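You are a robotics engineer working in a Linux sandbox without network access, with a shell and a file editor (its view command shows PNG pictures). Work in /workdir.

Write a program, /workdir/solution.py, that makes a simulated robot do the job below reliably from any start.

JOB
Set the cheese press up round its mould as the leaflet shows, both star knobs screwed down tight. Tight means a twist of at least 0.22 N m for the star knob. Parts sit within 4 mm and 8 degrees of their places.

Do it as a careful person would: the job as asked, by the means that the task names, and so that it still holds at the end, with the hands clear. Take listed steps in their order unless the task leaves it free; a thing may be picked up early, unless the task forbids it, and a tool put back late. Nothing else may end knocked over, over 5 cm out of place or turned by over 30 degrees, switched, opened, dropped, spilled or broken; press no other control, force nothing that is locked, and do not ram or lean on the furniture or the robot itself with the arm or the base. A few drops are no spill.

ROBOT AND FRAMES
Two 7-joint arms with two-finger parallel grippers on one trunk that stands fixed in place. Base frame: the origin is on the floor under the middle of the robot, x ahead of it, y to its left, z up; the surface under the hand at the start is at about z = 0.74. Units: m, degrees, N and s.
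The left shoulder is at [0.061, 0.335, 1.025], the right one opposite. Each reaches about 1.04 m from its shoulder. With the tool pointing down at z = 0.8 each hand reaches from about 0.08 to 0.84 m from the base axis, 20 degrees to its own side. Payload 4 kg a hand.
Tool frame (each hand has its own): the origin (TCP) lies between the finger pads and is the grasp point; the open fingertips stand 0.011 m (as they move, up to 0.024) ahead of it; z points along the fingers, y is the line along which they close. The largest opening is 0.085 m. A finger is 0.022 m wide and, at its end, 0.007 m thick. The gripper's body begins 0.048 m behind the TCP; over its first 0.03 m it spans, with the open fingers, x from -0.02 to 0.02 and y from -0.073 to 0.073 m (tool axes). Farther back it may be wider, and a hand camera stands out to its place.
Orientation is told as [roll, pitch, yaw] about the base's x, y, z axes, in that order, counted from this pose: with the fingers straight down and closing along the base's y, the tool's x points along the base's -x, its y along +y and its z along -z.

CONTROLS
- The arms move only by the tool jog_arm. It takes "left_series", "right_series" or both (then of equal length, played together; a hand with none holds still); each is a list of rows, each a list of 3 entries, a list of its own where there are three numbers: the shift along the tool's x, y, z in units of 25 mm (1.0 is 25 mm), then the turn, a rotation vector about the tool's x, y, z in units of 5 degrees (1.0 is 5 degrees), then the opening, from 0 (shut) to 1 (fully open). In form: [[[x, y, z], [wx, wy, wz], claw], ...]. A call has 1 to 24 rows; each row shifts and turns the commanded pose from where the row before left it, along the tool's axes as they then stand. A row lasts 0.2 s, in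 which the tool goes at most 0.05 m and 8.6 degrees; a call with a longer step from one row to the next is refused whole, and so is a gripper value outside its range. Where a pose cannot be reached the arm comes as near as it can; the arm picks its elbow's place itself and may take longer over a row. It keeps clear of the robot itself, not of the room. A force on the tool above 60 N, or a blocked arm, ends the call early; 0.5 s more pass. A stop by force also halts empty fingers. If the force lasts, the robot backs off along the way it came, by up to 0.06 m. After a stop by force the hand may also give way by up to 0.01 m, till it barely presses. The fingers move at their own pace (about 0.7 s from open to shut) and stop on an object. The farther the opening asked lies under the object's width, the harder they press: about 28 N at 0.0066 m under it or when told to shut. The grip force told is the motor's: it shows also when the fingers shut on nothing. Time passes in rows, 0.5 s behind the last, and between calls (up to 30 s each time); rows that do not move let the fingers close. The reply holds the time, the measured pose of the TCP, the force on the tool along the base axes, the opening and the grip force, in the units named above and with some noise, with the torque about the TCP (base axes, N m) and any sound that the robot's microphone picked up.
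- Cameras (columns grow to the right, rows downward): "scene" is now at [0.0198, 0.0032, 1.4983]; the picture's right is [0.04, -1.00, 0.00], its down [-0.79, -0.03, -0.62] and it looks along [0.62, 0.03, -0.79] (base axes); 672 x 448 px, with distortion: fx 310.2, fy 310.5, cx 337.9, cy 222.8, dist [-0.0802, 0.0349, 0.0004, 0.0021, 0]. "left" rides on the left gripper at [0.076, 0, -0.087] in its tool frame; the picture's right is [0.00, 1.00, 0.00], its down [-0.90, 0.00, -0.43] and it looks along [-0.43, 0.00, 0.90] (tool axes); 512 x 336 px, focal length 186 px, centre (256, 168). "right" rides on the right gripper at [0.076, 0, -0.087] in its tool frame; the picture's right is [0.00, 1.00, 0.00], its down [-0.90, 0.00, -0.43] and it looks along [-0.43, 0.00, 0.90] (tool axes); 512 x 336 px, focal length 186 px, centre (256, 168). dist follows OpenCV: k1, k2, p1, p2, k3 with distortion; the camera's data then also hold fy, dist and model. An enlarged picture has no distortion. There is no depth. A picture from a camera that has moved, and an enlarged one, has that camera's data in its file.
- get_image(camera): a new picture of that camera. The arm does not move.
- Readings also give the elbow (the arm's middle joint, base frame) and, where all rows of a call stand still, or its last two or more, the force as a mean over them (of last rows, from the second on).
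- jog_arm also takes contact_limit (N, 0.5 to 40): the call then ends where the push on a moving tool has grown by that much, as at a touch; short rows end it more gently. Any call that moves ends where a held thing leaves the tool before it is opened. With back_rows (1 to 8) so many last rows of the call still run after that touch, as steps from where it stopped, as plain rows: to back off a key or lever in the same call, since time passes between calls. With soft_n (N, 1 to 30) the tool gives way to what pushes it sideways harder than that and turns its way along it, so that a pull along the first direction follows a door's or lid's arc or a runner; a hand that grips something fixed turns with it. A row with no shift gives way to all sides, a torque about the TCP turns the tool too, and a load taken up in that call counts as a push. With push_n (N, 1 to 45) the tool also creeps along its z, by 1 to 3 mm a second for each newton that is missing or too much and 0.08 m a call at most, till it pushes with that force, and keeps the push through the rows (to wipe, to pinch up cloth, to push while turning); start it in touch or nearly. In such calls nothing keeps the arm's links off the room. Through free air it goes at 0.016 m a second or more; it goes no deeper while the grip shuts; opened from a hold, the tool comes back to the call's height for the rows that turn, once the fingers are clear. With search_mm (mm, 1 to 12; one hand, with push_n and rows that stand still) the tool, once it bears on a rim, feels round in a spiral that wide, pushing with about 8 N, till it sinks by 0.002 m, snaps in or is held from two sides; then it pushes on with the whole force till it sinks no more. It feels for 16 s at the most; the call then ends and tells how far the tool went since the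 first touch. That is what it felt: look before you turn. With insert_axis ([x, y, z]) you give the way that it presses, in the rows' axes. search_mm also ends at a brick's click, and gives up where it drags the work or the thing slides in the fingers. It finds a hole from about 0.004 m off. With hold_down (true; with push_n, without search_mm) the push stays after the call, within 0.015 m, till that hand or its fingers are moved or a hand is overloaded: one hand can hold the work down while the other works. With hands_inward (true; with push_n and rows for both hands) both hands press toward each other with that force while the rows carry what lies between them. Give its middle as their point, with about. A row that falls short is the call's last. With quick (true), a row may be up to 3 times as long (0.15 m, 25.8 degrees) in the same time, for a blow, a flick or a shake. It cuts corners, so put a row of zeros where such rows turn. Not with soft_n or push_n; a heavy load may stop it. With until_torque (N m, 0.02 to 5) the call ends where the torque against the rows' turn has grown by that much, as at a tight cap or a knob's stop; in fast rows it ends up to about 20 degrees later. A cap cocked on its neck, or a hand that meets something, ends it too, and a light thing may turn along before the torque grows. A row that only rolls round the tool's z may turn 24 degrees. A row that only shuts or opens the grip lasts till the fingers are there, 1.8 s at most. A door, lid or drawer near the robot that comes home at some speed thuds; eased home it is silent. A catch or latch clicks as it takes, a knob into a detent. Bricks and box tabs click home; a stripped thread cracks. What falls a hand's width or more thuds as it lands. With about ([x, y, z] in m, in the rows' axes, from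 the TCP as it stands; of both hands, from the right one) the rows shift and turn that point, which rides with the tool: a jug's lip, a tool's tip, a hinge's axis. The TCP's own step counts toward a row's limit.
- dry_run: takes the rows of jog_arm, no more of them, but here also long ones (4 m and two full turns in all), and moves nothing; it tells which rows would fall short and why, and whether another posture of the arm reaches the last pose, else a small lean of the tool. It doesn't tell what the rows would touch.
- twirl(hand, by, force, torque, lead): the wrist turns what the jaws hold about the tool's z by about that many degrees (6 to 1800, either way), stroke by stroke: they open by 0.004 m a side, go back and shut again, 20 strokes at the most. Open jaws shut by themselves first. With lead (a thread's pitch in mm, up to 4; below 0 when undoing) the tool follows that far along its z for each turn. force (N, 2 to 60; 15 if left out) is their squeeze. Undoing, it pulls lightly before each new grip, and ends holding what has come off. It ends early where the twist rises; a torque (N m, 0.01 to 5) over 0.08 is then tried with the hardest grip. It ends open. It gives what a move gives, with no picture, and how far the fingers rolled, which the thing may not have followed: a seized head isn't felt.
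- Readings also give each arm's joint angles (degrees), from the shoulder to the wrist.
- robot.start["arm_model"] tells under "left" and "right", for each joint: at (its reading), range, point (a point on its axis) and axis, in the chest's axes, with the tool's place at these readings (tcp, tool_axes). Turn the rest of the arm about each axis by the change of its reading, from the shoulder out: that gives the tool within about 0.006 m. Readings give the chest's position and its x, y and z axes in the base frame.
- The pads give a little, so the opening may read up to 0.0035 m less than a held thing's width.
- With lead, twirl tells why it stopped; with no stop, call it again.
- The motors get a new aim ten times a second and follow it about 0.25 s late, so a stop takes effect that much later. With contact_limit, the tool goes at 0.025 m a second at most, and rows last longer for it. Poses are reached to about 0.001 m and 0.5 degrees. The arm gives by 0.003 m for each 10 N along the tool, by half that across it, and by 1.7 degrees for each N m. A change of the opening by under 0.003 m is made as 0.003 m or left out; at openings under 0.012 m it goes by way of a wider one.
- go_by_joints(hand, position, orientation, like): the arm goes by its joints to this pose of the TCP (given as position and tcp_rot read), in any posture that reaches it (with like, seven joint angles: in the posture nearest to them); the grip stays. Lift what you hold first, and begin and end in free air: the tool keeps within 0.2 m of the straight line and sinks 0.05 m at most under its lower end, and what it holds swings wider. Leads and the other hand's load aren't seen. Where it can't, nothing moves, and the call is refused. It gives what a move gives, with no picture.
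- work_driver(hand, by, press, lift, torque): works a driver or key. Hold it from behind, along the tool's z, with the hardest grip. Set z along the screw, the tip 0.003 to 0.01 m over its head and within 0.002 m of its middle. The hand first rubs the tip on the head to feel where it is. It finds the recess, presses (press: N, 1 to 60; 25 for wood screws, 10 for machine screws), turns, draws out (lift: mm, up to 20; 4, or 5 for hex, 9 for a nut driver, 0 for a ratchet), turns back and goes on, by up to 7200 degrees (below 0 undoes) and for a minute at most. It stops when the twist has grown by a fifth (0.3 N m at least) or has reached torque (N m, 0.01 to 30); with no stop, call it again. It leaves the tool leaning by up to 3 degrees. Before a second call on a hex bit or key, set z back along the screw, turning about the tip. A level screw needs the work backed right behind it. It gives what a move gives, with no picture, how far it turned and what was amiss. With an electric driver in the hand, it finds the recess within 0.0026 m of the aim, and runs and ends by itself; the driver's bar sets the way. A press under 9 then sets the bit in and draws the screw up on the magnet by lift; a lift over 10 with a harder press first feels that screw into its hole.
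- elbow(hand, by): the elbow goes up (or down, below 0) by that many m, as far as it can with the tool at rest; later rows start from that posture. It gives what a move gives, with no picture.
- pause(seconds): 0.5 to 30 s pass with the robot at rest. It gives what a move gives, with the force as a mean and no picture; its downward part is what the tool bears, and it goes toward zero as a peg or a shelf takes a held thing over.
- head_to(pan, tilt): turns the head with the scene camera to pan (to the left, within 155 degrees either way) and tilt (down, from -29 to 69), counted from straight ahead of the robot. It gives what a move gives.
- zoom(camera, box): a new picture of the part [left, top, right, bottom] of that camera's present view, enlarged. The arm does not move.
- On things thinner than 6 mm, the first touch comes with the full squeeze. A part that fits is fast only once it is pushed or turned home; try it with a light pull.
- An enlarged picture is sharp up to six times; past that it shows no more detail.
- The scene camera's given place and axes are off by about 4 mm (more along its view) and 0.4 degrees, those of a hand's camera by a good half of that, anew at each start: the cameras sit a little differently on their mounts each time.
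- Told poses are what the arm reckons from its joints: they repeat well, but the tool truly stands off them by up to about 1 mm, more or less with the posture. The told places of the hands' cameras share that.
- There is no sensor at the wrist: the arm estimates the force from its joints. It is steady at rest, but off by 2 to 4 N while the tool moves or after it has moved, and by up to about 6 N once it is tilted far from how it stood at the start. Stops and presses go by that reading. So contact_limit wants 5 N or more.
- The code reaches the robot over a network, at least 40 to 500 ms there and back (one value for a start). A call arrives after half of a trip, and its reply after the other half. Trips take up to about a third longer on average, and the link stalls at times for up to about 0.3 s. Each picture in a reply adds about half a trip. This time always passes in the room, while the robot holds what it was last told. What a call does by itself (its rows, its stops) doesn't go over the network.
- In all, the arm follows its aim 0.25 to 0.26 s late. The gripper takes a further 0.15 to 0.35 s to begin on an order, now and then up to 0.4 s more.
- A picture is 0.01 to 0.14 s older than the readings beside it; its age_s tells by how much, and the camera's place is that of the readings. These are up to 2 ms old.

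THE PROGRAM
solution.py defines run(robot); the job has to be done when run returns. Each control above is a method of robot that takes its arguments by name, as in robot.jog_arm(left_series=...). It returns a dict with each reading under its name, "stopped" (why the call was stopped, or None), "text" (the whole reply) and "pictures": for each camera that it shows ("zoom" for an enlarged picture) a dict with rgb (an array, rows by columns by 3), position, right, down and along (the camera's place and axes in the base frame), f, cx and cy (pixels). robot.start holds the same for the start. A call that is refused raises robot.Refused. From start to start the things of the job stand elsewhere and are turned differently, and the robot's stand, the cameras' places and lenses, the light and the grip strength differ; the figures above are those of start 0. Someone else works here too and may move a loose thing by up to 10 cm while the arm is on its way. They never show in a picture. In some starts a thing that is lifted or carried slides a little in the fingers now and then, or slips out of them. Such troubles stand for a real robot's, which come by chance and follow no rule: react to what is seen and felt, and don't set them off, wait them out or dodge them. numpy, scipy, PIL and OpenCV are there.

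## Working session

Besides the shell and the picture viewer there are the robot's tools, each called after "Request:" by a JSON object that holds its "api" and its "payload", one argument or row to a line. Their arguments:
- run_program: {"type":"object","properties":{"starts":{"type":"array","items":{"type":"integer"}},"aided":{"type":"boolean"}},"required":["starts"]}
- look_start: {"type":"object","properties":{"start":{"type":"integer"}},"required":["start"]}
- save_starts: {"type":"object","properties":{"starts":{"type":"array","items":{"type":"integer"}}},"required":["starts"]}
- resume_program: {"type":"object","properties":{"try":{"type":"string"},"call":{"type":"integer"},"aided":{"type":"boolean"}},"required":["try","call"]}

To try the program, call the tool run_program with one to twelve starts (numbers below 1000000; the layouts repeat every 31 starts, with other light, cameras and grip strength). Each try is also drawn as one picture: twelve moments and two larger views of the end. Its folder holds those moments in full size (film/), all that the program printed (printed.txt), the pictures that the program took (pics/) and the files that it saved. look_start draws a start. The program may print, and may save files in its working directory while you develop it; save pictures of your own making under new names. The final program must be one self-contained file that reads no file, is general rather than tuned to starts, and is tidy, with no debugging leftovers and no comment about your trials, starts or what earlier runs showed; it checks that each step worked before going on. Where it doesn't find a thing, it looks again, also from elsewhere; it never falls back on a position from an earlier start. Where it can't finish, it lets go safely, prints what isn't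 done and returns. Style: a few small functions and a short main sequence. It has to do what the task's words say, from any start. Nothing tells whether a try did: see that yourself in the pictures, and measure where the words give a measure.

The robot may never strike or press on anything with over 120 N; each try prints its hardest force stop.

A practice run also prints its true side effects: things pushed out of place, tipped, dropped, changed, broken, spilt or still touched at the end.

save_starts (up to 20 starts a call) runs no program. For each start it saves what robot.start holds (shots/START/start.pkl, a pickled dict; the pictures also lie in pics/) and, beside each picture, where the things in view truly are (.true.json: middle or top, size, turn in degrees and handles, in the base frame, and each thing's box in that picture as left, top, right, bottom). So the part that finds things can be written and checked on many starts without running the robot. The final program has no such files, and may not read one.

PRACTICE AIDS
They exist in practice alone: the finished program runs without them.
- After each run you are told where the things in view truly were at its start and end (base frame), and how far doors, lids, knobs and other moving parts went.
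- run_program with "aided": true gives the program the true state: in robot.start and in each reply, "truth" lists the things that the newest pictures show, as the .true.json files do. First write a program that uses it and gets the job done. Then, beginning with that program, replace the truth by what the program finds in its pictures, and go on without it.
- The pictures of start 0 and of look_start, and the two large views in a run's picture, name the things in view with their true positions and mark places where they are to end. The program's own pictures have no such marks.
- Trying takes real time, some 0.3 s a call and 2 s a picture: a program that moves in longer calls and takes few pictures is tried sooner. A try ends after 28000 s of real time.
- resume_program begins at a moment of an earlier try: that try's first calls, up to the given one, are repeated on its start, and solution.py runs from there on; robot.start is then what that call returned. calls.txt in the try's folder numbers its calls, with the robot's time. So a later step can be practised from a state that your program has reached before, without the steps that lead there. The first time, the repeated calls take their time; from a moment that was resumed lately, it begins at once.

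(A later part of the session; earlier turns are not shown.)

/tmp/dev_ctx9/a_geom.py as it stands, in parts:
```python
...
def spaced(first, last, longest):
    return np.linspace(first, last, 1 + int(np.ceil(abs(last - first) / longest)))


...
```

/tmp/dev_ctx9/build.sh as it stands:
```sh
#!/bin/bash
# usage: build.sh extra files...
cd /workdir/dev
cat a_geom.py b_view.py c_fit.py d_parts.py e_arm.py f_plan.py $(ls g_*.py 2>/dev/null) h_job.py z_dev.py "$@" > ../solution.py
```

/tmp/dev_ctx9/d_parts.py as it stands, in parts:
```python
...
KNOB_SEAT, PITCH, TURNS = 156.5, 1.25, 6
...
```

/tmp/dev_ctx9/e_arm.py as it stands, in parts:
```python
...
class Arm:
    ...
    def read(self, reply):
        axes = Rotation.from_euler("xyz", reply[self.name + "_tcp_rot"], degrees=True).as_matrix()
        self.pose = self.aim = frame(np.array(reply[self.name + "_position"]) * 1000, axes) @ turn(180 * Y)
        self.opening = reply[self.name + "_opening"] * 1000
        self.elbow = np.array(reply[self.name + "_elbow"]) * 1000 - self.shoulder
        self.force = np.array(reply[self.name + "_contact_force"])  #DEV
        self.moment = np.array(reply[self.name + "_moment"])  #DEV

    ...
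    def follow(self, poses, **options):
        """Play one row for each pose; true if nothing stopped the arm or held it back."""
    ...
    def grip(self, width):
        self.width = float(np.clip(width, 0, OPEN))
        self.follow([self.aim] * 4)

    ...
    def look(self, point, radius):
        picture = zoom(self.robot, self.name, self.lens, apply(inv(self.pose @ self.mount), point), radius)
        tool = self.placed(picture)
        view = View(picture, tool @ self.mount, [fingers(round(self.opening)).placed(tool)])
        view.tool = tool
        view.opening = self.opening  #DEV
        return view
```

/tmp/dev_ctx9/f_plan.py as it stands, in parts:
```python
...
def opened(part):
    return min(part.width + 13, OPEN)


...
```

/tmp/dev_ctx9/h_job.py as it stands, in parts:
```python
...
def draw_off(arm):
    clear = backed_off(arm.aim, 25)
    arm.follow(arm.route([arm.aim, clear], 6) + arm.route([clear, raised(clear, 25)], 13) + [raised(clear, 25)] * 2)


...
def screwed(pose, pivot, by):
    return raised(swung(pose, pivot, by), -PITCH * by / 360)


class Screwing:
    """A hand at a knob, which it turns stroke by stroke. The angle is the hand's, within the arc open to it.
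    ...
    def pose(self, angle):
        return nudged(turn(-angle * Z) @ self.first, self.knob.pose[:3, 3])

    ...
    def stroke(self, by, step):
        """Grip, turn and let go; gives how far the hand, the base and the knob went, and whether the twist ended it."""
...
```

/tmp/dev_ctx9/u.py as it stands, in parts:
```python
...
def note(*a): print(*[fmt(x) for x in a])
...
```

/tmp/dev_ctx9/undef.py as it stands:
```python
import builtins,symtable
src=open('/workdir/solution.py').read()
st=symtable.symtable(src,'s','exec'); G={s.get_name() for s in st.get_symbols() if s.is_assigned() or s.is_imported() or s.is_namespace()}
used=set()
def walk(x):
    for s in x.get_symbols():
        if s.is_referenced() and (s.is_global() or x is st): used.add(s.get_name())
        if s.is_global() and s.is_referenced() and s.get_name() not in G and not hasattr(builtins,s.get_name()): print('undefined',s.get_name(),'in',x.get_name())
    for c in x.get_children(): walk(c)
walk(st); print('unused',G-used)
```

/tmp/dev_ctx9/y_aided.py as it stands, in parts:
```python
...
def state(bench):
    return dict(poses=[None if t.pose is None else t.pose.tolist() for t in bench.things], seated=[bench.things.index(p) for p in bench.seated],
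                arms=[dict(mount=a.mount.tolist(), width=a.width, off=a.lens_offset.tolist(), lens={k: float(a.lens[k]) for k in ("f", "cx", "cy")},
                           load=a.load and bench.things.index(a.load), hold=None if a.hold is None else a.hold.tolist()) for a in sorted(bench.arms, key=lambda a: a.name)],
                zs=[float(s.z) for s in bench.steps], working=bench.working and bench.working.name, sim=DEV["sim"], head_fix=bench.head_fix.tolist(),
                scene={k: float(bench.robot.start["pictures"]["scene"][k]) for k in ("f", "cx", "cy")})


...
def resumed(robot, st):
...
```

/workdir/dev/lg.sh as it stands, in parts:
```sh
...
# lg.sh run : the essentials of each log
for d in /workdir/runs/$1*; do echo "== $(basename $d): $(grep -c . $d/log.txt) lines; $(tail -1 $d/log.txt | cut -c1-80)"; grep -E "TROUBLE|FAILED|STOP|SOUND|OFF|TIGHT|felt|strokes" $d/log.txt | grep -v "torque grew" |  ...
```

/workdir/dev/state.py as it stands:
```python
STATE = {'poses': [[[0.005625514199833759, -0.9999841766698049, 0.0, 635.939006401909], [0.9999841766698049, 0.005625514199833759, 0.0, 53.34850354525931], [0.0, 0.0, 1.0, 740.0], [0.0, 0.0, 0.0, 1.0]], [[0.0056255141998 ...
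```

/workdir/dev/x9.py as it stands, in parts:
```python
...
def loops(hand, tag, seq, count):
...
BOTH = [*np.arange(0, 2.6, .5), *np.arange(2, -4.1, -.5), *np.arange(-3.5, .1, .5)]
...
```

```bash
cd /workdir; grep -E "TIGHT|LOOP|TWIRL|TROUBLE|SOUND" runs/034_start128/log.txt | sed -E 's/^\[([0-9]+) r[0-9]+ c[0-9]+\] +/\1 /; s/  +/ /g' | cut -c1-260
```

```text
1844 TIGHT 0 76.91 156.29 right
1873 LOOP back after tighten opening 32.40
1873 LOOP m1 -1 -1 -9 -11 -8 -10 -12 -10 -9 -7 0 6 4 3 3 23 53
1873 LOOP d 2 -34 -42 -16 -14 -16 -26 -28 -38 22 2 12 30 8 28 68 98
1876 LOOP look (0.17 0.11) 156.29
1897 TIGHT -1.77 156.29
2010 LOOP both opening 33.10
2010 LOOP m1 3 5 4 5 9 23 24 1 -12 -12 -10 -13 -13 -16 -14 -16 -10 -6 -9 5 1 0 -5 -4 -6 -7 -7
2010 LOOP m -4 4 12 13 21 33 15 -1 -12 -9 -7 -9 -8 -10 -9 -8 -8 -7 -8 0 3 2 -1 -2 -3 -4 -3
2010 LOOP d 19 32 43 53 73 80 32 -13 -10 -15 -7 -12 -1 -7 -12 -13 -18 -13 -12 14 21 28 23 33 31 34 31
2012 LOOP look (0.15 1.10) 156.29
2042 LOOP long back opening 33.10
2042 LOOP m1 -1 -8 3 -5 -10 -7 -10 -12 -15 -14 -12 -4 -4 -6 -8 -14 -16
2042 LOOP d 0 2 -6 -16 -16 -26 -22 -24 -14 6 -2 -10 -8 -14 0 -10 -18
2044 LOOP look (0.03 -22.35) 156.37
2123 LOOP baseline opening 32.40
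2123 LOOP m1 -1 1 -2 0 -1 -4 -5 -11 -18 -11 -8 2 -4 -3 -5 -8 -6 -6 -2 6 6 9 7 5 9 5 8
2123 LOOP m 2 3 2 1 2 2 -4 -8 -14 -12 -8 -3 -4 -4 -4 -6 -6 -4 -5 -1 6 8 9 10 10 8 10
2123 LOOP d 5 15 15 25 35 31 -2 -7 -13 -14 -14 -20 -10 -16 -17 -7 -11 -21 -11 19 14 24 34 33 33 33 28
2125 LOOP look (0.07 4.59) 156.35
2144 TWIRL {'by': 50, 'torque': 0.3, 'lead': 1.25} ['fingers rolled: 17.0', 'strokes: 2', 'stopped: the twist at the wrist rose to the torque asked for'] [ 0.09 0.01 -1. 1.19 2.71 -18.66]
2147 TWIRL look (0.03 17.42) 156.29
2177 LOOP back after twirl opening 34.00
2177 LOOP m1 -10 -9 -13 -11 -10 -10 -8 -8 -12 -12 -4 0 -1 -1 1 5 2
2177 LOOP d 16 -34 -14 -24 -24 -34 -14 -24 -24 26 -4 6 16 26 16 16 -4
2179 LOOP look (0.04 0.17) 156.29
2223 TIGHT 0.65 156.29
2460 TIGHT 1 173.04 155.96 left
2491 LOOP back after tighten opening 32.40
2491 LOOP m1 4 5 -5 -5 -2 0 -3 -6 -6 20 16 13 15 14 13 4 11
2491 LOOP d 20 -30 -40 -60 -10 -40 -50 -50 -40 -10 20 40 10 20 20 30 40
2493 LOOP look (0.07 -0.01) 155.96
2562 TIGHT -0.24 155.96
2677 LOOP both opening 32.40
2677 LOOP m1 21 1 35 42 64 55 34 17 3 -5 -2 -7 -15 -20 -4 -6 -15 -18 -1 0 -12 0 -3 -3 12 18 16
2677 LOOP m 25 20 40 53 56 56 30 16 8 -1 -3 -2 -3 -10 -6 -9 -12 -15 -6 7 0 6 6 9 18 10 18
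2677 LOOP d 60 87 120 130 127 120 57 33 17 10 3 -20 -10 -10 -13 -23 -10 -7 -10 27 40 43 50 50 60 60 73
2680 LOOP look (0.15 -0.11) 155.96
2710 LOOP long back opening 32.40
2710 LOOP m1 0 -16 -17 -5 -17 -13 -1 -17 2 -8 -17 -16 -9 4 -2 1 -7
2710 LOOP d 10 0 10 0 0 -10 -20 -10 -20 -10 -20 -30 -10 -20 -30 0 -10
2712 LOOP look (-0.10 -22.61) 156.04
2792 LOOP baseline opening 32.40
2792 LOOP m1 2 18 16 12 11 4 -22 -7 -15 -9 -22 -21 -16 -15 -14 -15 -20 -16 -8 4 15 14 9 16 2 19 6
2792 LOOP m 4 14 14 10 12 8 -6 -8 -8 -7 -19 -16 -10 -10 -11 -13 -15 -13 -6 4 12 17 15 13 6 16 4
2792 LOOP d 25 40 45 45 50 50 0 -25 -25 -30 -25 -20 -30 -35 -25 -30 -20 -25 -35 25 50 55 60 65 55 40 55
2795 LOOP look (0.21 0.13) 156.04
2816 TWIRL {'by': 50, 'torque': 0.3, 'lead': 1.25} ['fingers rolled: 24.0', 'strokes: 2', 'stopped: the twist at the wrist rose to the torque asked for'] [ 0.22 -0.22 0.19 0.07 -0.19 -38.09]
2820 TWIRL look (0.00 22.44) 155.96
2850 LOOP back after twirl opening 32.40
2850 LOOP m1 -3 -12 -9 -13 -13 -12 -14 -12 -9 -6 19 19 18 17 10 7 7
2850 LOOP d 1 -19 -29 -29 -29 -39 -29 -29 -39 21 41 41 51 51 11 31 41
2852 LOOP look (-0.03 -0.86) 155.96
2875 TIGHT 1.42 155.96
2950 TIGHT 2 0.40 156.29 right
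3028 LOOP both opening 32.40
3028 LOOP m1 2 14 27 48 58 55 31 7 -5 -8 -14 -12 -6 -15 -6 -10 -7 -6 -9 9 12 10 10 8 7 8 7
3028 LOOP m 2 11 38 50 58 52 29 4 -3 -6 -8 -10 -4 -12 -6 -8 -6 -6 -6 7 12 10 10 7 7 7 6
3028 LOOP d 35 45 85 125 130 105 50 10 0 -10 -20 -10 -20 -5 -10 -20 -15 -15 -15 30 30 40 50 40 50 45 45
3030 LOOP look (0.43 -0.08) 156.29
```

```bash
cd /workdir
python3 - <<'E'
import re,numpy as np
for r in ['033_start128','034_start128']:
    print(r); out=[]; arm=''
    for l in open(f'/workdir/runs/{r}/log.txt'):
        if 'strokes' in l and 'TWIRL' not in l:
            if out: 
                a=np.array(out); print(arm,' '.join(f"{z:.2f}:{s:.2f}" for z,s in a[::max(1,len(a)//22)]))
            out=[]; arm=l.split()[5]
        m=re.search(r'knob [\d.]+ \[([^\]]*)\] [\d.]+ drag (\S+) went (\S+) z (\S+)',l)
        if m:
            d=float(m[1].split()[2]); went=float(m[3]); z=float(m[4]); out.append((z,z+went*1.25/360+d))
    a=np.array(out); print(arm,' '.join(f"{z:.2f}:{s:.2f}" for z,s in a[::max(1,len(a)//22)]))
E
grep -n "placed" runs/034_start128/log.txt runs/031_start128/log.txt | cut -c1-150 | tail -14; grep -E "inspect knob" runs/033_start128/log.txt runs/034_start128/log.txt | cut -c1-170
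```

```text
033_start128
left 164.00:164.12 163.06:163.17 162.13:162.02 161.19:161.15 160.25:160.05 159.31:159.33 158.37:158.26 157.44:157.61 156.55:156.58 156.53:156.53 156.50:156.27 156.50:156.50 156.50:156.47 156.50:156.65 156.50:156.30 156.50:156.46 156.51:156.53 156.52:156.45 156.52:156.50 156.52:156.56 156.50:156.41 156.50:156.63 156.50:156.63 156.50:156.46 156.50:156.37 156.50:156.66 156.51:156.49 156.52:156.75 156.52:156.50 156.52:156.54 156.50:156.46
right 164.00:164.10 163.27:163.27 162.54:162.58 161.81:161.64 161.08:161.03 160.36:160.13 159.63:159.61 158.90:158.68 158.17:158.09 157.44:157.40 156.71:156.68 156.55:156.51 156.53:156.32 156.51:156.47 156.50:156.44 156.50:156.44 156.50:156.58 156.51:156.73 156.50:156.57 156.50:156.58 156.51:156.38 156.54:156.45 156.53:156.41 156.50:156.26 156.50:156.08 156.50:156.26 156.50:156.43 156.51:156.54 156.52:156.45 156.53:156.50 156.53:156.45 156.51:156.68
034_start128
left 164.00:164.50 163.06:163.32 162.13:162.40 161.19:161.31 160.25:160.26 159.31:159.47 158.38:158.54 157.44:157.70 156.55:156.72
right 164.00:164.18 163.48:163.62 162.96:163.01 162.44:162.34 161.92:162.27 161.41:161.63 160.89:161.18 160.37:160.50 159.84:159.84 159.32:159.28 158.82:158.96 158.31:158.13 157.79:157.93 157.27:157.39 156.76:156.97 156.55:156.50 156.53:156.59 156.48:156.91 156.43:156.71 156.38:156.51 156.33:156.56 156.29:156.60 156.29:156.49 156.29:156.11 156.28:156.26 156.29:156.17 156.29:156.28 156.29:156.26 156.29:156.38 156.29:156.25 156.29:156.14 156.37:156.18 156.35:156.19 156.29:156.18 156.29:156.37 156.29:156.28 156.29:156.12 156.29:156.05 156.29:156.25
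left 156.56:157.16 156.53:156.72 156.48:156.64 156.44:156.59 156.39:156.65 156.34:156.68 156.29:156.57 156.25:156.58 156.20:156.46 156.17:156.31 156.13:156.31 156.09:156.28 156.04:156.42 155.99:155.98 155.96:156.02 155.96:156.15 155.96:155.78 155.96:155.98 155.96:156.17 155.96:156.26 155.96:156.34 155.96:156.19 155.96:156.14 155.96:156.06 155.96:156.28 155.96:156.01 156.04:156.31 156.04:156.24 155.96:155.96 155.96:155.92 155.96:155.96 155.96:155.92
right 156.29:156.70 156.29:156.54 156.29:156.43 156.29:156.52 156.29:156.47 156.29:156.27
runs/031_start128/log.txt:33:[129 r432 c68] placed tray [-0.67 -0.96  1.29] 0.54
runs/031_start128/log.txt:51:[211 r564 c85] placed mould [-0.58 -0.14  0.32] 0.79
runs/031_start128/log.txt:66:[280 r668 c98] placed follower [-0.51  0.67 -0.62] 0.46
runs/031_start128/log.txt:92:[380 r828 c118] placed pusher block [-2.08  0.63  0.81] 0.10
runs/031_start128/log.txt:107:[452 r964 c139] placed pale bar [ 0.27 -0.07  0.11] 0.24
runs/031_start128/log.txt:122:[533 r1107 c160] placed spring cup [-0.77  0.26  1.09] 0.77
runs/031_start128/log.txt:140:[632 r1250 c186] placed spring cup [-0.56 -0.19  0.78] 0.43
runs/031_start128/log.txt:155:[721 r1399 c211] placed spring [-0.39  2.25 -3.54] 0.70
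runs/031_start128/log.txt:173:[814 r1561 c232] placed spring [-0.82  1.13  1.18] 0.67
runs/031_start128/log.txt:189:[886 r1678 c247] placed pin [-1.51  0.09  0.42] 0.63
runs/031_start128/log.txt:203:[965 r1806 c268] placed dark bar [ 0.47 -0.75 -1.03] 1.74
runs/031_start128/log.txt:219:[1041 r1946 c293] placed knob [-0.49  0.3   0.06] 0.26
runs/031_start128/log.txt:237:[1130 r2118 c321] placed knob [-0.26  0.08 -0.45] 0.71
runs/033_start128/log.txt:[42 r44 c9] inspect knob 0.65 2 [481.39 297.71 742.29] 12.50 [-0.67 -0.32  0.56]
runs/033_start128/log.txt:[89 r108 c20] inspect knob 0.62 2 [678.5  135.22 914.08] 0.37 [-0.74 -0.31  0.38]
runs/033_start128/log.txt:[118 r138 c27] inspect knob 0.60 2 [ 587.56 -314.83  750.76] 0.40 [-0.5  -0.82  1.26]
runs/033_start128/log.txt:[168 r202 c38] inspect knob 0.63 2 [677.55 -30.07 914.03] 0.25 [-0.8  -0.46  0.43]
runs/034_start128/log.txt:[1169 r1276 c13] inspect knob 0.62 2 [687.57 126.84 914.29] 0.04 [-0.17 -0.26  0.29]
runs/034_start128/log.txt:[1190 r1300 c23] inspect knob 0.61 2 [671.28 -36.19 913.88] 0.13 [ 0.15  0.94 -0.12]
```

```bash
cd /workdir; python3 - <<'E'
import re,glob,numpy as np
for d in sorted(glob.glob('/workdir/runs/03[012]_start*')+glob.glob('/workdir/runs/028_start*')):
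    L=open(d+'/log.txt').read().split('\n'); out=[]; z=None; arm=None
    for l in L:
        if ' strokes ' in l:
            if z: out.append(f"{arm[0]}{z}")
            arm=l.split()[5]; z=None
        m=re.search(r'  knob .*?(\d{3}\.\d\d)\s*$',l)
        if m: z=m[1]
        if 'TIGHT' in l and 'travel' not in l and 'loosen' not in l: out.append('T'+l.split()[-1])
        if 'TROUBLE' in l and out+[z] != [None]: out.append('!')
    if z: out.append(f"{arm[0]}{z}")
    bar=[l.split('bar')[1] for l in L if 'placed dark' in l]
    if out: print(d[-12:],' '.join(out)[:150],'|',bar[-1] if bar else '')
E
```

```text
028_start103 r156.30 T-0.19 r156.50 T169.95 r155.71 T-1.13 r156.51 |  [-0.23 -1.08  0.46] 3.46
/028_start93 l156.30 T4.43 r156.50 ! ! l155.71 ! l157.71 ! l157.92 ! l157.67 ! l157.65 ! l157.50 ! l157.76 ! l157.79 ! l157.93 |  [-0.4   0.35 -3.57] 2.26
/028_start95 l156.30 T0.24 r156.50 T172.09 l155.70 T0.57 r156.50 |  [-0.08  0.3  -0.59] 1.17
/028_start97 l156.30 ! r156.41 ! l156.99 l157.14 T4.52 r157.54 T1.20 l157.12 |  [ 0.4  -0.36 -0.35] 1.96
031_start124 l156.55 T56.46 r156.36 T170.99 l155.96 ! r156.32 l155.96 ! r156.36 l155.96 ! r156.37 l155.96 T-1.20 r156.33 T0.59 l155.96 |  [-0.86  1.07  0.69] 1.60
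031_start125 r156.55 ! r156.31 r156.55 T0.08 r156.29 T170.96 r155.96 T-0.80 r156.29 |  [0.12 0.13 0.68] 2.33
031_start126 l156.55 ! r156.43 l156.55 T17.08 r156.33 T170.17 l155.96 T0.28 r156.33 |  [-0.12 -0.12 -0.53] 0.96
031_start127 l156.55 T57.77 l156.35 T171.30 l155.96 T-0.05 l156.35 |  [-1.02 -0.08  1.79] 2.27
031_start128 l156.55 T89.06 r156.24 T171.58 l155.96 T1.28 r156.24 |  [ 0.47 -0.75 -1.03] 1.74
031_start129 l156.56 T94.93 l156.23 ! l156.66 l156.57 T1.81 r156.22 T171.52 l155.96 T-0.06 l156.22 |  [-0.37 -0.61  0.14] 1.78
031_start130 l156.55 T72.68 r156.30 T171.98 l155.95 T0.29 r156.30 |  [-0.22  0.77 -0.35] 0.97
031_start131 l156.55 T54.26 r156.37 T170.60 l155.96 T0.26 r156.37 |  [-0.18 -0.86  1.  ] 0.32
031_start132 l156.55 T53.86 r156.37 T170.60 l155.96 T-0.06 r156.36 |  [-0.31  0.71  0.35] 2.33
031_start133 l156.55 T73.58 r156.30 ! ! l155.96 l155.93 T0.80 r156.29 T-0.10 l155.93 |  [-0.27  0.33  0.35] 2.07
031_start134 r156.55 T68.97 r156.31 T171.09 r155.96 T-0.28 r156.32 |  [-0.48 -1.36  0.88] 1.18
031_start135 l156.55 T81.15 r156.27 T171.40 l155.96 T0.27 l156.27 |  [-0.67  1.03  2.34] 2.51
032_start157 l156.56 T70.23 r156.31 T170.84 l155.96 T0.61 r156.31 l156.05 r156.40 |  [-1.16 -1.02  0.42] 0.23
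032_start161 l156.55 T87.72 r156.25 T171.96 l155.96 T0.91 r156.25 l156.05 r156.34 |  [-1.21 -0.2   0.99] 1.77
032_start163 l156.55 T54.23 r156.36 T171.74 l155.96 T1.26 r156.36 l156.05 r156.45 |  [-0.82  0.75 -1.65] 1.85
032_start164 l156.55 T74.38 l156.29 T171.87 l155.95 T-0.00 l156.29 l156.03 l156.40 |  [-0.35  0.17  2.36] 1.31
032_start166 l156.55 ! l156.17 l156.55 T21.70 l156.09 T171.56 l155.96 T0.35 l156.09 l156.05 l156.16 |  [-1.08  0.17  0.87] 1.78
```

```bash
cd /workdir/dev
python3 - <<'E'
s=open('x9.py').read()
s=s[:s.index('BACK = ')]+'''BOTH = [*np.arange(0, 3.1, .75), *np.arange(2.25, -4.6, -.75), *np.arange(-3.75, 2.3, .75)]


def go_to(hand, z, step=8):
    while (left := (hand.step.z - z) / PITCH * 360) > 4:
        turned, dragged, went, stopped = hand.stroke(left, step)
        if stopped or turned - went > 10:
            return


def back_off(hand, by):
    arm = hand.arm
    while by > 5:
        a = min(by, hand.arc)
        arm.follow([hand.pose(x) for x in spaced(hand.angle, a, 8)] + [hand.pose(a)])
        arm.grip(0)
        arm.follow([screwed(hand.pose(a), hand.knob.middle, -x) for x in spaced(0, a, 8)[1:]])
        arm.grip(opened(hand.knob))
        hand.angle = 0
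        hand.look(-a)
        by -= a


def home(hand, tag):
    go_to(hand, 155, 4)
    for _ in range(2):
        hand.stroke(8, 2)
    note("TIGHT", tag, hand.step.z, hand.arm.name)
    loops(hand, tag, BOTH, 2)


def run(robot):
    bench = resumed(robot, STATE)
    first, second = bench.steps[-2:]
    hand = Screwing(bench, first)
    go_to(hand, 156.25)
    draw_off(hand.arm)
    hand = Screwing(bench, second)
    go_to(hand, 156.6)
    home(hand, "second")
    draw_off(hand.arm)
    hand = Screwing(bench, first)
    home(hand, "first")
    back_off(hand, 500)
    note("TIGHT backed", first.z)
    home(hand, "first again")
    draw_off(hand.arm)
    hand = Screwing(bench, second)
    loops(hand, "second later", BOTH[9:], 1)
    home(hand, "second again")
    draw_off(hand.arm)
'''
open('x9.py','w').write(s)
E
./build.sh y_aided.py state.py x9.py; python3 undef.py
```

```text
unused {'dev_truth', 'run', 'twirled', 'aided_bench'}
```

Request:
{"api": "resume_program", "payload": {
  "try": "031_start128",
  "call": 399,
  "aided": false
}}

```text
start 128: the program ran to its end; ended at 2411 s after 583 calls; force stops 0; side effects: none; picture: runs/035_start128/film.png
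truly, at the start (base frame, m): cheese press base middle [0.679, 0.054, 0.834], turned -90.0 degrees; whey tray middle [0.681, 0.251, 0.76], turned 20.0 degrees; filled cheese mould middle [0.723, -0.132, 0.775], turned -90.0 degrees; blue follower disc middle [0.507, -0.27, 0.766], turned -4.0 degrees; pusher block middle [0.801, 0.35, 0.764], turned 9.0 degrees; pale pressure bar middle [0.577, 0.054, 0.765], turned -90.0 degrees; red gauge pin middle [0.633, -0.136, 0.782], turned -90.0 degrees; spring cup middle [0.486, 0.249, 0.753], turned -54.0 degrees; steel spring middle [0.573, 0.273, 0.765], turned -15.0 degrees; spring cup middle [0.594, -0.124, 0.755], turned 36.0 degrees; steel spring middle [0.543, -0.201, 0.765], turned 27.0 degrees; dark top bar middle [0.524, 0.055, 0.764], turned -90.0 degrees; star knob middle [0.48, 0.298, 0.751], turned 86.0 degrees; star knob middle [0.588, -0.314, 0.759], turned 143.0 degrees; grey parts board middle [0.639, 0.054, 0.752], turned -90.0 degrees
truly, at the end (base frame, m): cheese press base middle [0.683, 0.03, 0.834], turned -119.0 degrees; whey tray middle [0.682, 0.029, 0.781], turned 18.0 degrees; filled cheese mould middle [0.682, 0.029, 0.799], turned -34.0 degrees; blue follower disc middle [0.681, 0.028, 0.82], turned -93.0 degrees; pusher block middle [0.682, 0.029, 0.829], turned 10.0 degrees; pale pressure bar middle [0.684, 0.03, 0.853], turned -119.0 degrees; red gauge pin middle [0.683, 0.03, 0.881], turned -23.0 degrees; spring cup middle [0.724, 0.102, 0.865], turned 74.0 degrees; steel spring middle [0.723, 0.102, 0.879], turned 77.0 degrees; spring cup middle [0.644, -0.041, 0.865], turned 120.0 degrees; steel spring middle [0.643, -0.04, 0.879], turned 91.0 degrees; dark top bar middle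 [0.684, 0.03, 0.9], turned -120.0 degrees; star knob middle [0.724, 0.101, 0.916], turned 58.0 degrees; star knob middle [0.643, -0.042, 0.916], turned -165.0 degrees; grey parts board middle [0.639, 0.054, 0.752], turned -90.0 degrees; cheese press leaflet middle [0.909, -0.002, 0.873], turned -89.0 degrees
```

```bash
cd /workdir; grep -E "TIGHT|LOOP|TWIRL|TROUBLE|SOUND" runs/035_start128/log.txt | sed -E 's/^\[([0-9]+) r[0-9]+ c[0-9]+\] +/\1 /; s/  +/ /g' | cut -c1-260; tail -3 runs/035_start128/printed.txt
```

```text
1723 TIGHT second 156.50 right
1793 LOOP second opening 33.10
1793 LOOP m1 -19 20 25 36 36 1 -8 -10 -11 -4 -11 -7 -8 -16 -7 2 0 5 -1 -8 -8 -13 -5 37
1793 LOOP m -20 7 20 40 40 1 -11 -9 -6 -8 -10 -7 -8 -14 -8 -2 4 4 5 2 17 21 25 45
1793 LOOP d -2 43 63 101 71 6 -33 -14 -13 -16 -26 -6 -29 -1 -23 17 -1 27 -6 17 25 57 94 82
1795 LOOP look (0.13 0.22) 156.50
1888 TIGHT first 155.44 left
1959 LOOP first opening 34.00
1959 LOOP m1 -2 21 36 28 31 8 -12 -2 1 -6 -2 4 -10 -12 -7 3 2 15 18 20 14 15 21 16
1959 LOOP m -4 10 18 22 24 0 -14 -10 -3 -15 -10 -5 -5 -9 -10 4 5 14 10 15 13 8 14 14
1959 LOOP d -35 5 0 -5 5 -45 -45 -60 -55 -55 -40 -75 -60 -60 -75 -25 -5 -15 -20 -20 -20 -5 -15 0
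1961 LOOP look (-0.26 -1.84) 155.45
2021 TIGHT backed 157.19
2136 TIGHT first again 155.08 left
2208 LOOP first again opening 34.00
2208 LOOP m1 -5 24 32 28 23 -8 -26 -14 -13 -12 -5 -8 0 -9 -6 10 22 9 18 24 24 17 17 13
2208 LOOP m -8 14 19 18 20 -8 -20 -17 -20 -16 -8 -8 -2 -8 -8 13 20 5 10 12 18 11 10 9
2208 LOOP d -5 40 35 50 55 -20 -30 -20 -25 -30 -15 -35 -20 -25 -30 20 15 15 0 20 10 15 0 35
2210 LOOP look (0.02 -0.76) 155.08
2265 LOOP second later opening 32.90
2265 LOOP m1 -12 -11 -12 -6 -4 2 5 4 5 6 14 44 42 46 46
2265 LOOP d -13 -8 -23 2 -33 -8 27 2 27 22 37 102 117 92 107
2267 LOOP look (-0.46 2.74) 156.50
2333 TIGHT second again 155.46 right
2403 LOOP second again opening 32.90
2403 LOOP m1 11 43 49 58 58 11 -7 -4 -7 -7 -6 -7 -13 -21 -12 -3 5 10 7 14 42 71 52 50
2403 LOOP m -1 30 48 53 53 4 -11 -7 -9 -8 -6 -6 -8 -17 -10 2 6 13 8 14 47 72 54 53
2403 LOOP d -20 45 75 90 80 10 -25 -20 -25 -25 -25 -20 -25 -25 -25 10 15 15 0 25 80 120 80 100
2405 LOOP look (1.03 -0.19) 155.46
```

```bash
cd /workdir
for s in 128 132; do grep -E "LOOP (m |look)" runs/033_start$s/log.txt | sed -E 's/^\[([0-9]+) r[0-9]+ c[0-9]+\] +/\1 /; s/  +/ /g; s/,//g; s/LOOP//' | cut -c1-150; done; grep -B12 -m1 "TIGHT" runs/033_start128/log.txt | cut -c1-150;  grep -h SOUND runs/03*/log.txt | cut -d' ' -f4- | sort | uniq -c | sort -rn | head -5 | cut -c1-200
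```

```text
481  m [-8 15 32 40 33 26 2 3 -16 -17 -10 -18 -14 -23 -24 -25 -26 -33 -35 -7 15 28 29 36 31 35]
515  m [33 41 47 44 47 43 35 3 -7 -2 1 -16 -20 -23 -32 -33 -29 -31 -30 -5 16 24 26 31 32 26]
549  m [34 58 61 62 56 57 43 13 6 -1 -7 -8 -25 -35 -35 -33 -30 -25 -31 -6 18 21 29 32 31 25]
583  m [31 60 75 67 43 55 19 -11 -14 -6 -12 -13 -29 -36 -46 -37 -35 -33 -31 -7 14 22 17 34 38 38]
586  look (2.73 -0.44)
1306  m [-2 20 44 52 52 44 7 7 -27 -23 -23 -27 -28 -21 -23 -28 -24 -20 -17 -19 21 24 26 32 26 16]
1341  m [23 17 20 22 26 36 -3 -22 -25 -39 -39 -38 -34 -38 -37 -41 -28 -24 -22 -4 18 26 31 33 31 30]
1375  m [30 34 30 36 32 39 7 -6 -15 -19 -16 -22 -20 -22 -22 -28 -23 -37 -28 -15 7 17 24 17 24 16]
1409  m [19 26 24 27 27 22 2 -19 -21 -31 -29 -32 -24 -23 -26 -30 -37 -29 -33 -17 -14 8 22 25 26 24]
1412  look (0.88 -1.42)
496  m [-3 12 9 15 21 17 12 12 -2 5 -10 -19 -19 -21 -20 -18 -24 -30 -28 -3 21 27 24 16 9 23]
527  m [24 18 19 33 38 29 12 2 -16 -29 -29 -30 -26 -25 -25 -23 -31 -32 -35 -14 17 14 19 17 21 25]
558  m [30 32 33 25 20 24 -1 -21 -20 -22 -28 -31 -22 -16 -17 -18 -20 -15 -16 6 29 31 31 33 27 20]
590  m [21 18 29 32 36 35 15 -4 -14 -27 -24 -31 -28 -32 -30 -25 -27 -28 -26 -5 13 25 22 16 17 13]
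592  look (1.78 -5.07)
1241  m [20 31 32 34 36 34 28 1 -7 -5 -5 -2 -5 -4 -4 -6 -6 -6 -6 16 36 42 45 47 44 48]
1272  m [50 49 52 50 49 52 26 0 -6 -7 -6 -6 -7 -10 -5 -10 -9 -11 -11 12 33 37 36 43 43 41]
1303  m [38 44 41 40 32 32 13 -16 -15 -25 -18 -18 -20 -20 -18 -23 -20 -18 -19 5 25 32 30 32 36 38]
1334  m [36 38 40 40 39 35 36 14 -13 -15 -16 -19 -20 -21 -19 -18 -15 -7 -9 -3 13 37 44 49 49 47]
1336  look (0.03 -5.86)
[325 r441 c57] turned 270.20 False [0.27 0.06 0.81] [-0.5  0.4  0.2] 0.05 32.40
[327 r449 c60]   knob 0.72 [-0.28  0.06 -0.92] 0.61 drag -0.06 went 270.64 z 159.31
[351 r483 c60] turned 269.90 False [-0.25  0.1   1.05] [-0.4  1.  -0.1] -0.07 34.00
[353 r491 c63]   knob 0.73 [-0.56  0.18 -1.05] 0.60 drag -0.18 went 270.10 z 158.37
[378 r527 c64] turned 269.80 False [-0.29 -0.09  0.99] [-1.7  1.7 -0.3] -0.02 32.40
[380 r535 c67]   knob 0.73 [-0.73  0.21 -0.77] 0.59 drag -0.21 went 270.41 z 157.44
[404 r571 c67] turned 254.10 False [0.24 0.2  0.97] [1.3 2.2 0. ] 0.11 34.00
[406 r579 c70]   knob 0.69 [ 0.48  0.2  -0.85] 0.58 drag 0.13 went 253.95 z 156.55
[415 r592 c70] turned 7.60 False [0.56 0.3  1.1 ] [1.7 1.  1.7] 0.15 34.00
[418 r600 c73]   knob 0.71 [-0.11 -0.3  -0.03] 0.61 drag -0.04 went 7.36 z 156.53
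[436 r620 c73] turned 13.90 False [-0.54 -2.9   0.14] [ 1.7 -1.6  2.6] 0.18 33.60
[438 r629 c76]   knob 0.72 [-1.03 -2.93 -0.26] 0.61 drag 5.70 went 8.00 z 156.50
[438 r629 c76] TIGHT 15.35 156.50 left 0.00
     18   SOUND ['heard: thud']
      1   SOUND ['heard: thud, thud, thud, thud']
      1   SOUND ['heard: thud, thud']
```

```bash
cd /workdir; for s in 128 132; do grep -E "turned|  knob|TIGHT|strokes " runs/033_start$s/log.txt | grep -v TWIRL | python3 -c "
import sys,re
o=[]
for l in sys.stdin:
    w=l.split()
    if 'strokes' in l: print(' '.join(o)); o=[w[5]]
    elif 'turned' in l: o.append(f'{w[4]}{\"S\" if w[5]==\"True\" else \"\"}/m{w[-2]}')
    elif 'TIGHT' in l: o.append('|')
    elif o and o[-1][-1]!=']' and o[-1]!='|': o[-1]+=f'[d{w[-5]} w{w[-3]}]'
print(' '.join(o))
" | sed -E 's/(2[0-9][0-9]\.[0-9]+)\/m([-0-9.]+)\[[^]]*\]/m\2/g' | cut -c1-700; done; grep -h "   T " runs/02[2-5]*/log.txt | head -3 | cut -c1-260;  grep -h "   T " runs/02[2-5]*/log.txt | tail -2 | cut -c1-260
```

```text
left[d-0.04 w0.03] m0.05 m-0.01 m-0.11 m-0.06 m0.05 m-0.07 m-0.02 m0.11 7.60/m0.15[d-0.04 w7.36] 13.90/m0.18[d5.70 w8.00] | 1.50S/m0.03[d0.12 w0.46] 7.20/m0.35[d-0.04 w-0.07] 7.50/m0.35[d0.21 w-0.19] 7.70/m0.31[d-0.06 w0.05] | 7.10S/m0.01[d0.02 w6.77] 1.00S/m-0.05[d-0.19 w-0.05] 7.30/m0.40[d0.25 w-0.13] 7.60/m0.25[d-0.03 w-0.12] 7.50/m0.21[d-0.18 w-0.15] |
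right[d-0.06 w-0.27] m0.07 m-0.03 m-0.02 m-0.02 m-0.05 m0.03 m-0.05 m0.00 m0.04 m-0.03 44.44/m0.10[d0.05 w44.41] 7.40/m0.20[d0.08 w7.04] 13.70/m0.26[d0.77 w4.87] 13.30/m0.31[d1.05 w3.19] 1.70S/m-0.12[d0.17 w-0.01] 2.30S/m-0.07[d1.92 w-0.04] | 4.24S/m-0.31[d2.64 w1.55] 7.60/m0.10[d7.55 w0.10] | 7.74/m0.08[d0.58 w2.45] 7.50/m0.27[d0.03 w6.90] 5.00S/m-0.15[d1.18 w1.33] 2.10S/m0.04[d2.26 w-0.21] |

left[d0.02 w0.05] m0.05 m0.00 m-0.03 m-0.08 m-0.08 m-0.03 m0.02 m0.04 m-0.05 m0.07 46.89/m0.14[d-0.00 w46.68] 7.50/m0.31[d0.02 w7.47] 14.10/m0.20[d6.66 w7.45] | 6.09S/m-0.01[d0.01 w4.79] 13.30/m0.35[d-0.06 w0.39] 2.00S/m-0.17[d-0.05 w-0.48] 0.80S/m-0.05[d-0.02 w-0.33] | 0.89S/m-0.16[d-0.03 w0.10] 0.90S/m-0.12[d0.21 w0.05] |
right[d0.07 w0.06] m0.22 m0.26 m0.23 m0.22 m0.27 m0.13 m0.17 m0.17 m0.19 m0.10 44.62/m0.29[d0.16 w44.59] 7.30/m0.47[d0.00 w7.28] 13.40/m0.48[d0.48 w8.14] 13.60/m0.55[d0.40 w0.11] 6.20S/m0.07[d3.71 w-0.25] 2.70S/m0.09[d2.77 w-0.10] | 6.52S/m0.23[d0.09 w6.15] 3.50S/m0.12[d3.71 w-0.32] 1.80S/m0.03[d2.29 w-0.31] | 7.62/m0.42[d0.07 w0.40] 7.70/m0.37[d0.01 w7.42] 4.20S/m-0.15[d1.54 w-0.04] 3.50S/m0.09[d3.39 w0.16] |
[0 r953 c1]    T folldis:821 topbar:901/t0 presbar:854/t0 spricup:866 spricup:866 starkno:923/-179 starkno:923/122 steespr:880 steespr:880 [([0.585, -0.11], -90.0)]
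[893 r1601 c2]    T folldis:821 topbar:901/t0 presbar:854/t0 spricup:866 spricup:866 starkno:917/-132 starkno:923/121 steespr:880 steespr:880 [([0.587, -0.108], -91.0)]
[1072 r2406 c3]    T folldis:821 topbar:901/t0 presbar:854/t0 spricup:867 spricup:865 starkno:917/-133 starkno:916/-123 steespr:881 steespr:879 [([0.588, -0.109], -92.0)]
[1328 r601 c55]    T folldis:820 topbar:900/t0 presbar:853/t0 spricup:865 spricup:865 starkno:915/70 starkno:915/64 steespr:879 steespr:879 [([0.586, -0.109], -93.0)]
[1446 r880 c63]    T folldis:820 topbar:900/t0 presbar:853/t0 spricup:865 spricup:865 starkno:915/67 starkno:915/61 steespr:879 steespr:879 [([0.583, -0.107], -95.0)]
```

```bash
cd /workdir; python3 - <<'E'
import re,glob,numpy as np
rows={0:[],1:[]}
for d in sorted(glob.glob('/workdir/runs/03[124]_start*')):
    L=open(d+'/log.txt').read().split('\n'); cur=[]; last=None
    for l in L:
        w=l.split()
        if ' strokes ' in l and 'TWIRL' not in l: cur=[]
        elif '] turned' in l: last=(float(w[4]),w[5]=='True',float(w[-2]))
        elif re.search(r'\]   knob ',l) and last:
            cur.append((*last,float(w[-1]))); last=None
        elif re.search(r'TIGHT [01] ',l) and cur and float(w[5])>40:
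            k=int(w[4]); zend=cur[-1][3]
            for t,st,m,z in cur:
                back=(z-zend)/1.25*360
                if not st and back>1.5: rows[k].append((back,m,(14-t) if 12<t<14.5 else np.nan))
for k in rows:
    a=np.array(rows[k]); print('second' if k==0 else 'first')
    for lo,hi in [(1.5,8),(8,16),(16,30),(30,60),(60,90),(90,120),(120,150),(150,200),(200,900),(900,3000)]:
        s=a[(a[:,0]>=lo)&(a[:,0]<hi)]
        if len(s): print(f'  {lo}-{hi} deg before stop: n {len(s)} Mz {s[:,1].mean():.3f} +- {s[:,1].std()/len(s)**.5:.3f} dev {np.nanmean(s[:,2]) if np.isfinite(s[:,2]).any() else 0:.2f}')
E
```

```text
second
  1.5-8 deg before stop: n 8 Mz 0.199 +- 0.042 dev 0.17
  8-16 deg before stop: n 7 Mz 0.097 +- 0.057 dev 0.18
  16-30 deg before stop: n 16 Mz 0.077 +- 0.032 dev 0.16
  30-60 deg before stop: n 37 Mz 0.073 +- 0.021 dev 0.15
  60-90 deg before stop: n 23 Mz 0.034 +- 0.034 dev 0.15
  90-120 deg before stop: n 9 Mz 0.031 +- 0.053 dev 0.00
  120-150 deg before stop: n 4 Mz 0.055 +- 0.037 dev 0.00
  150-200 deg before stop: n 2 Mz 0.060 +- 0.021 dev 0.00
  200-900 deg before stop: n 61 Mz 0.030 +- 0.015 dev 0.00
  900-3000 deg before stop: n 110 Mz 0.001 +- 0.011 dev 0.00
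first
  1.5-8 deg before stop: n 5 Mz 0.162 +- 0.021 dev 0.32
  8-16 deg before stop: n 13 Mz 0.132 +- 0.031 dev 0.30
  16-30 deg before stop: n 18 Mz 0.102 +- 0.024 dev 0.39
  30-60 deg before stop: n 38 Mz 0.093 +- 0.019 dev 0.26
  60-90 deg before stop: n 36 Mz 0.037 +- 0.022 dev 0.19
  90-120 deg before stop: n 34 Mz 0.087 +- 0.021 dev 0.18
  120-150 deg before stop: n 51 Mz 0.042 +- 0.017 dev 0.19
  150-200 deg before stop: n 17 Mz 0.072 +- 0.030 dev 0.00
```

```bash
cd /workdir
for s in 155 164 165 166; do echo == $s; grep -E "TROUBLE|FAILED|STOP|OFF|TIGHT tr|felt" runs/032_start$s/log.txt | grep -v "torque grew" | sed -E 's/^\[([0-9]+) r[0-9]+ c[0-9]+\] +/\1 /; s/  +/ /g; s/jog_arm stopped in//; s/\((left|right) hand\)//; s/the force on the tool changed by as much as was asked; the comma?n?/contact/' | cut -c1-200 | head -24; done
```

```text
== 155
0 TROUBLE planned drops ['spring', 'tray', 'pin']
109 TROUBLE forced drop tray [520.3 394.5 914.4]
113 TROUBLE the tray slipped out
497 STOP left  row 21 : contact [635.7 -7.5 903.8] [ 0.5 -2.2 -1.2]
502 STOP left  row 2 : it sank and bears again, or is held from two sides; the commanded [635.7 -7.5 876.2] [-1.1 0.8 1.1]
502 felt [ 0.53 -0.76 1.76 -1.08 0.96 -0.26] [-1.1 0.8 1.1] [-0.04 -0.03 -0.05]
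726 TROUBLE forced drop spring [614.9 173.6 915.8]
730 TROUBLE the spring slipped out
819 TROUBLE the spring is not where it was expected
921 TROUBLE the spring is not where it was expected
1046 TROUBLE the spring is not where it was expected
1212 TROUBLE the spring is no longer there
1300 TROUBLE the spring is not where it was expected
1361 OFF right [-2.45 0.84 -2.51 -0.1 -0.02 0.2 ] [17.4 43.4 5.6 84.9 -4.7 52. 89.8] []
1381 TROUBLE the spring is not where it was expected
1499 TROUBLE the spring is not where it was expected
1631 TROUBLE the spring is not where it was expected
1631 FAILED the spring could not be put in its place
== 164
0 TROUBLE planned drops ['follower', 'pusher block']
247 TROUBLE forced drop follower [ 541.2 -320.4 877.6]
251 TROUBLE the follower slipped out
425 TROUBLE forced drop pusher block [780.7 379.3 893.7]
429 TROUBLE the pusher block slipped out
636 TIGHT travel 16.66 17.81
798 OFF left [ 3.71 6.49 2.55 0.17 -0.52 0.93] [ 7.3 36.1 -18.2 81.4 15.4 49.3 69.8] []
802 OFF left [ 0.51 -4.71 3.05 -0.11 -0.37 -0.58] [ 7.8 36.3 -18.9 81.2 15.3 49.4 70.3] []
804 OFF left [-0.69 -4.51 3.05 -0.39 -0.21 -0.38] [ 7.5 36.2 -19. 81.2 15. 49.4 70.4] []
813 OFF left [-3.89 -1.81 -7.45 0.02 0.93 -0.13] [ 33.9 36.7 26.1 82.8 -21.8 50.9 -82.2] []
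813 TROUBLE the left arm was stopped on its way
818 OFF left [ 1.35 5.68 -0.95 0.36 0.12 0.33] [ 33.9 35.1 27.1 80. -20.3 55.4 -83.4] []
858 TROUBLE the spring cup is not where it was expected
968 TROUBLE the spring cup is not where it was expected
2463 OFF left [-2.25 -2.07 -2.52 -0.3 -0.39 0.28] [-20.8 4.4 13.5 103.6 -1.6 72.1 71.6] []
== 165
0 TROUBLE planned drops ['pale bar', 'knob']
230 TROUBLE the follower is not where it was expected
490 TROUBLE forced drop pale bar [ 516.7 -111.8 888. ]
494 TROUBLE the pale bar slipped out
596 OFF right [ 5.39 -7.98 4.41 -0.46 -0.56 -0.56] [ -8.5 29.8 -31.3 127.9 -32.8 -24.3 2.7] []
596 TROUBLE the right arm was stopped on its way
602 OFF right [-4.78 6.95 -4.88 0.39 0.35 0.63] [ -2.9 19.3 -23.2 124.5 -41.4 -10.5 7.8] []
672 TROUBLE no way was found to take the pale bar
755 TROUBLE the pale bar is not where it was expected
900 TROUBLE the pale bar is not where it was expected
978 TROUBLE the pale bar is not where it was expected
1069 TROUBLE the pale bar is not where it was expected
1220 TROUBLE the pale bar is not where it was expected
1345 TROUBLE no way was found to take the pale bar
1345 FAILED the pale bar could not be put in its place
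== 166
0 TROUBLE planned drops ['mould', 'spring', 'pin']
25 OFF left [-2.53 -2.62 -2.74 0.35 -0.01 -0.3 ] [ -1.3 43.4 -39.2 63.4 29.9 68.1 65. ] []
174 TROUBLE forced drop mould [771.3 -21.4 968.7]
178 TROUBLE the mould slipped out
288 STOP right  row 5 : the held thing left the tool; the commanded pose is now the meas [ 811.2 -219.4 866.8] [-1.6 2.3 3.6]
288 TROUBLE the mould slipped out
413 TROUBLE the mould has shifted in the fingers
519 STOP right  row 13 : the held thing left the tool; the commanded pose is now the mea [ 801.1 -177.8 994.1] [ 0. 0.3 -1.1]
519 TROUBLE the mould slipped out
534 OFF left [-2.18 -2.19 2.16 -0.32 0.05 -0.31] [14.9 37.1 -3.6 65.5 1.3 63.6 79.3] []
634 STOP right  row 8 : contact [733. 88.2 823.4] [-4. 1. -1.3]
678 OFF left [-3.31 -2.67 -0.94 -0.09 0.2 0.42] [-24.5 6.9 15.5 102.3 -3.4 70.5 89.6] []
792 STOP left  row 12 : the held thing left the tool; the commanded pose is now the meas [838.5 326.1 988.7] [ 0. -3. 1.4]
792 TROUBLE the pusher block slipped out
970 STOP left  row 20 : contact [736.5 98.8 915. ] [-1.7 -2.5 0.3]
979 STOP left  row 2 : it sank and bears again, or is held from two sides; the commanded [734.9 97.1 879.9] [-2.3 -0.1 0. ]
979 felt [-1.41 -1.51 1.41 2.88 -1.01 0.47] [-2.3 -0.1 0. ] [-0.07 -0.71 0.06]
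1042 STOP left  row 10 : contact [732.6 176.4 946. ] [-1.3 -1.2 0. ]
1053 STOP left  row 10 : contact [732.7 177.6 945.3] [-1.3 -0.4 0.7]
1060 STOP left  row 2 : it sank and bears again, or is held from two sides; the commanded [730.9 178.8 883. ] [-1.2 -1.6 2. ]
1060 felt [-1.56 1.53 -4.91 -1.11 -0.68 0.12] [-1.2 -1.6 2. ] [ 0.13 -0.54 0.1 ]
1152 OFF right [ 2.03 -6.12 -2.05 -0.25 0.26 -0.42] [ 13.9 46.2 -23.7 71.9 28.9 36.9 54.2] []
1154 OFF right [-1.97 2.58 -1.85 -0.06 0.3 0.48] [ 14.3 46.4 -24.2 71.7 28.8 37.1 54.6] []
1158 OFF right [-0.57 3.78 1.45 0.46 -0.2 -0.01] [ 18.1 44.8 -16.6 72.3 20.1 34.8 59.5] []
```

```bash
cd /workdir; awk -F'[][ ]' '$2>=780 && $2<=860' runs/032_start164/log.txt | grep -v survey | sed -E 's/^\[([0-9]+) r[0-9]+ c[0-9]+\] +/\1 /; s/  +/ /g' | cut -c1-150; awk '$1>=790 && $1<=820' runs/032_start164/joints.txt | cut -c1-130;  grep -c OFF runs/031_start*/log.txt | cut -d: -f2 | tr '\n' ' '; grep -h LAG runs/032_start*/log.txt | wc -l; grep -h OFF runs/032_start*/log.txt | wc -l
```

```text
797 LAG left [ 3.71 6.49 2.75 0.2 -0.32 0.82] [0.2 8.6 7.2]
798 OFF left [ 3.71 6.49 2.55 0.17 -0.52 0.93] [ 7.3 36.1 -18.2 81.4 15.4 49.3 69.8] []
800 LAG left [ 0.61 -4.71 3.05 -0.11 -0.37 -0.48] [1.7 3.2 7.7]
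802 OFF left [ 0.51 -4.71 3.05 -0.11 -0.37 -0.58] [ 7.8 36.3 -18.9 81.2 15.3 49.4 70.3] []
802 resync [ 0.51 -4.71 3.05 -0.11 -0.37 -0.58]
803 LAG left [-0.79 -4.51 3.05 -0.37 -0.12 -0.39] [ 1. -1.2 11.9]
804 OFF left [-0.69 -4.51 3.05 -0.39 -0.21 -0.38] [ 7.5 36.2 -19. 81.2 15. 49.4 70.4] []
811 LAG left [-3.79 -1.71 -7.35 0.04 1.03 -0.14] [-1.6 -5.3 2. ]
813 OFF left [-3.89 -1.81 -7.45 0.02 0.93 -0.13] [ 33.9 36.7 26.1 82.8 -21.8 50.9 -82.2] []
813 TROUBLE the left arm was stopped on its way
817 LAG left [ 1.45 5.18 -0.75 0.36 0.12 0.33] [0.9 0. 0.7]
818 OFF left [ 1.35 5.68 -0.95 0.36 0.12 0.33] [ 33.9 35.1 27.1 80. -20.3 55.4 -83.4] []
822 elbow left 16.38 11.99 [ 0.5 -0.2 -0.2 -0. 0. 0. ]
830 base 0.31 [-20.31 21.28 -0. 0. -0. -18.17] 24
830 base 0.53 [-17.18 20.44 0. 0. 0. -20.47] 8
840 elbow left 17.69 12.13 [-0.1 -0.1 0.2 0. 0. 0. ]
845 ends [(91, 0.25, -2), (88, 0.22, -6)]
858 elbow left 26.14 11.07 [ 0.1 0. 0.6 0.04 0.14 -0. ]
858 ends [(40, 0.23, -9), (146, 0.24, -13)]
858 inspect spring cup 0.23 3 [649.47 144.26 855.61] 40.26 [ 6.62 13.5 -6.09]
858 base 0.49 [-0.53 -0.51 0.01 -0. -0. -0.06] 8
858 TROUBLE the spring cup is not where it was expected
791 right jog_arm [-32, 8, 19, 98, -3, 75, 112] el [106, -366, 1442] at [299, -600, 1051] tw 60 lean 0
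797 left jog_arm [7, 36, -18, 81, 15, 50, 70] el [306, 304, 1365] at [633, 144, 933] tw -99 lean 15
798 left jog_arm [7, 36, -18, 81, 15, 49, 70] el [305, 304, 1366] at [633, 144, 933] tw -99 lean 15
800 left jog_arm [8, 36, -19, 81, 15, 49, 70] el [306, 302, 1365] at [630, 133, 933] tw -100 lean 15
802 left jog_arm [8, 36, -19, 81, 15, 49, 70] el [306, 302, 1365] at [630, 133, 933] tw -101 lean 15
803 left jog_arm [8, 36, -19, 81, 15, 50, 70] el [306, 303, 1365] at [629, 133, 933] tw -100 lean 15
804 left jog_arm [8, 36, -19, 81, 15, 49, 70] el [306, 303, 1365] at [629, 133, 933] tw -100 lean 15
811 left jog_arm [34, 37, 26, 83, -22, 51, -82] el [274, 194, 1360] at [626, 136, 923] tw 80 lean 14
813 left jog_arm [34, 37, 26, 83, -22, 51, -82] el [274, 193, 1360] at [626, 136, 923] tw 80 lean 14
815 left jog_arm [34, 37, 26, 83, -22, 51, -82] el [274, 194, 1360] at [625, 135, 922] tw 80 lean 14
817 left jog_arm [34, 35, 27, 80, -20, 55, -84] el [266, 198, 1367] at [627, 141, 952] tw 80 lean 14
818 left jog_arm [34, 35, 27, 80, -20, 55, -83] el [266, 199, 1367] at [627, 141, 952] tw 80 lean 14
0 1 0 0 3 5 3 0 2 9 2 8 59
57
```

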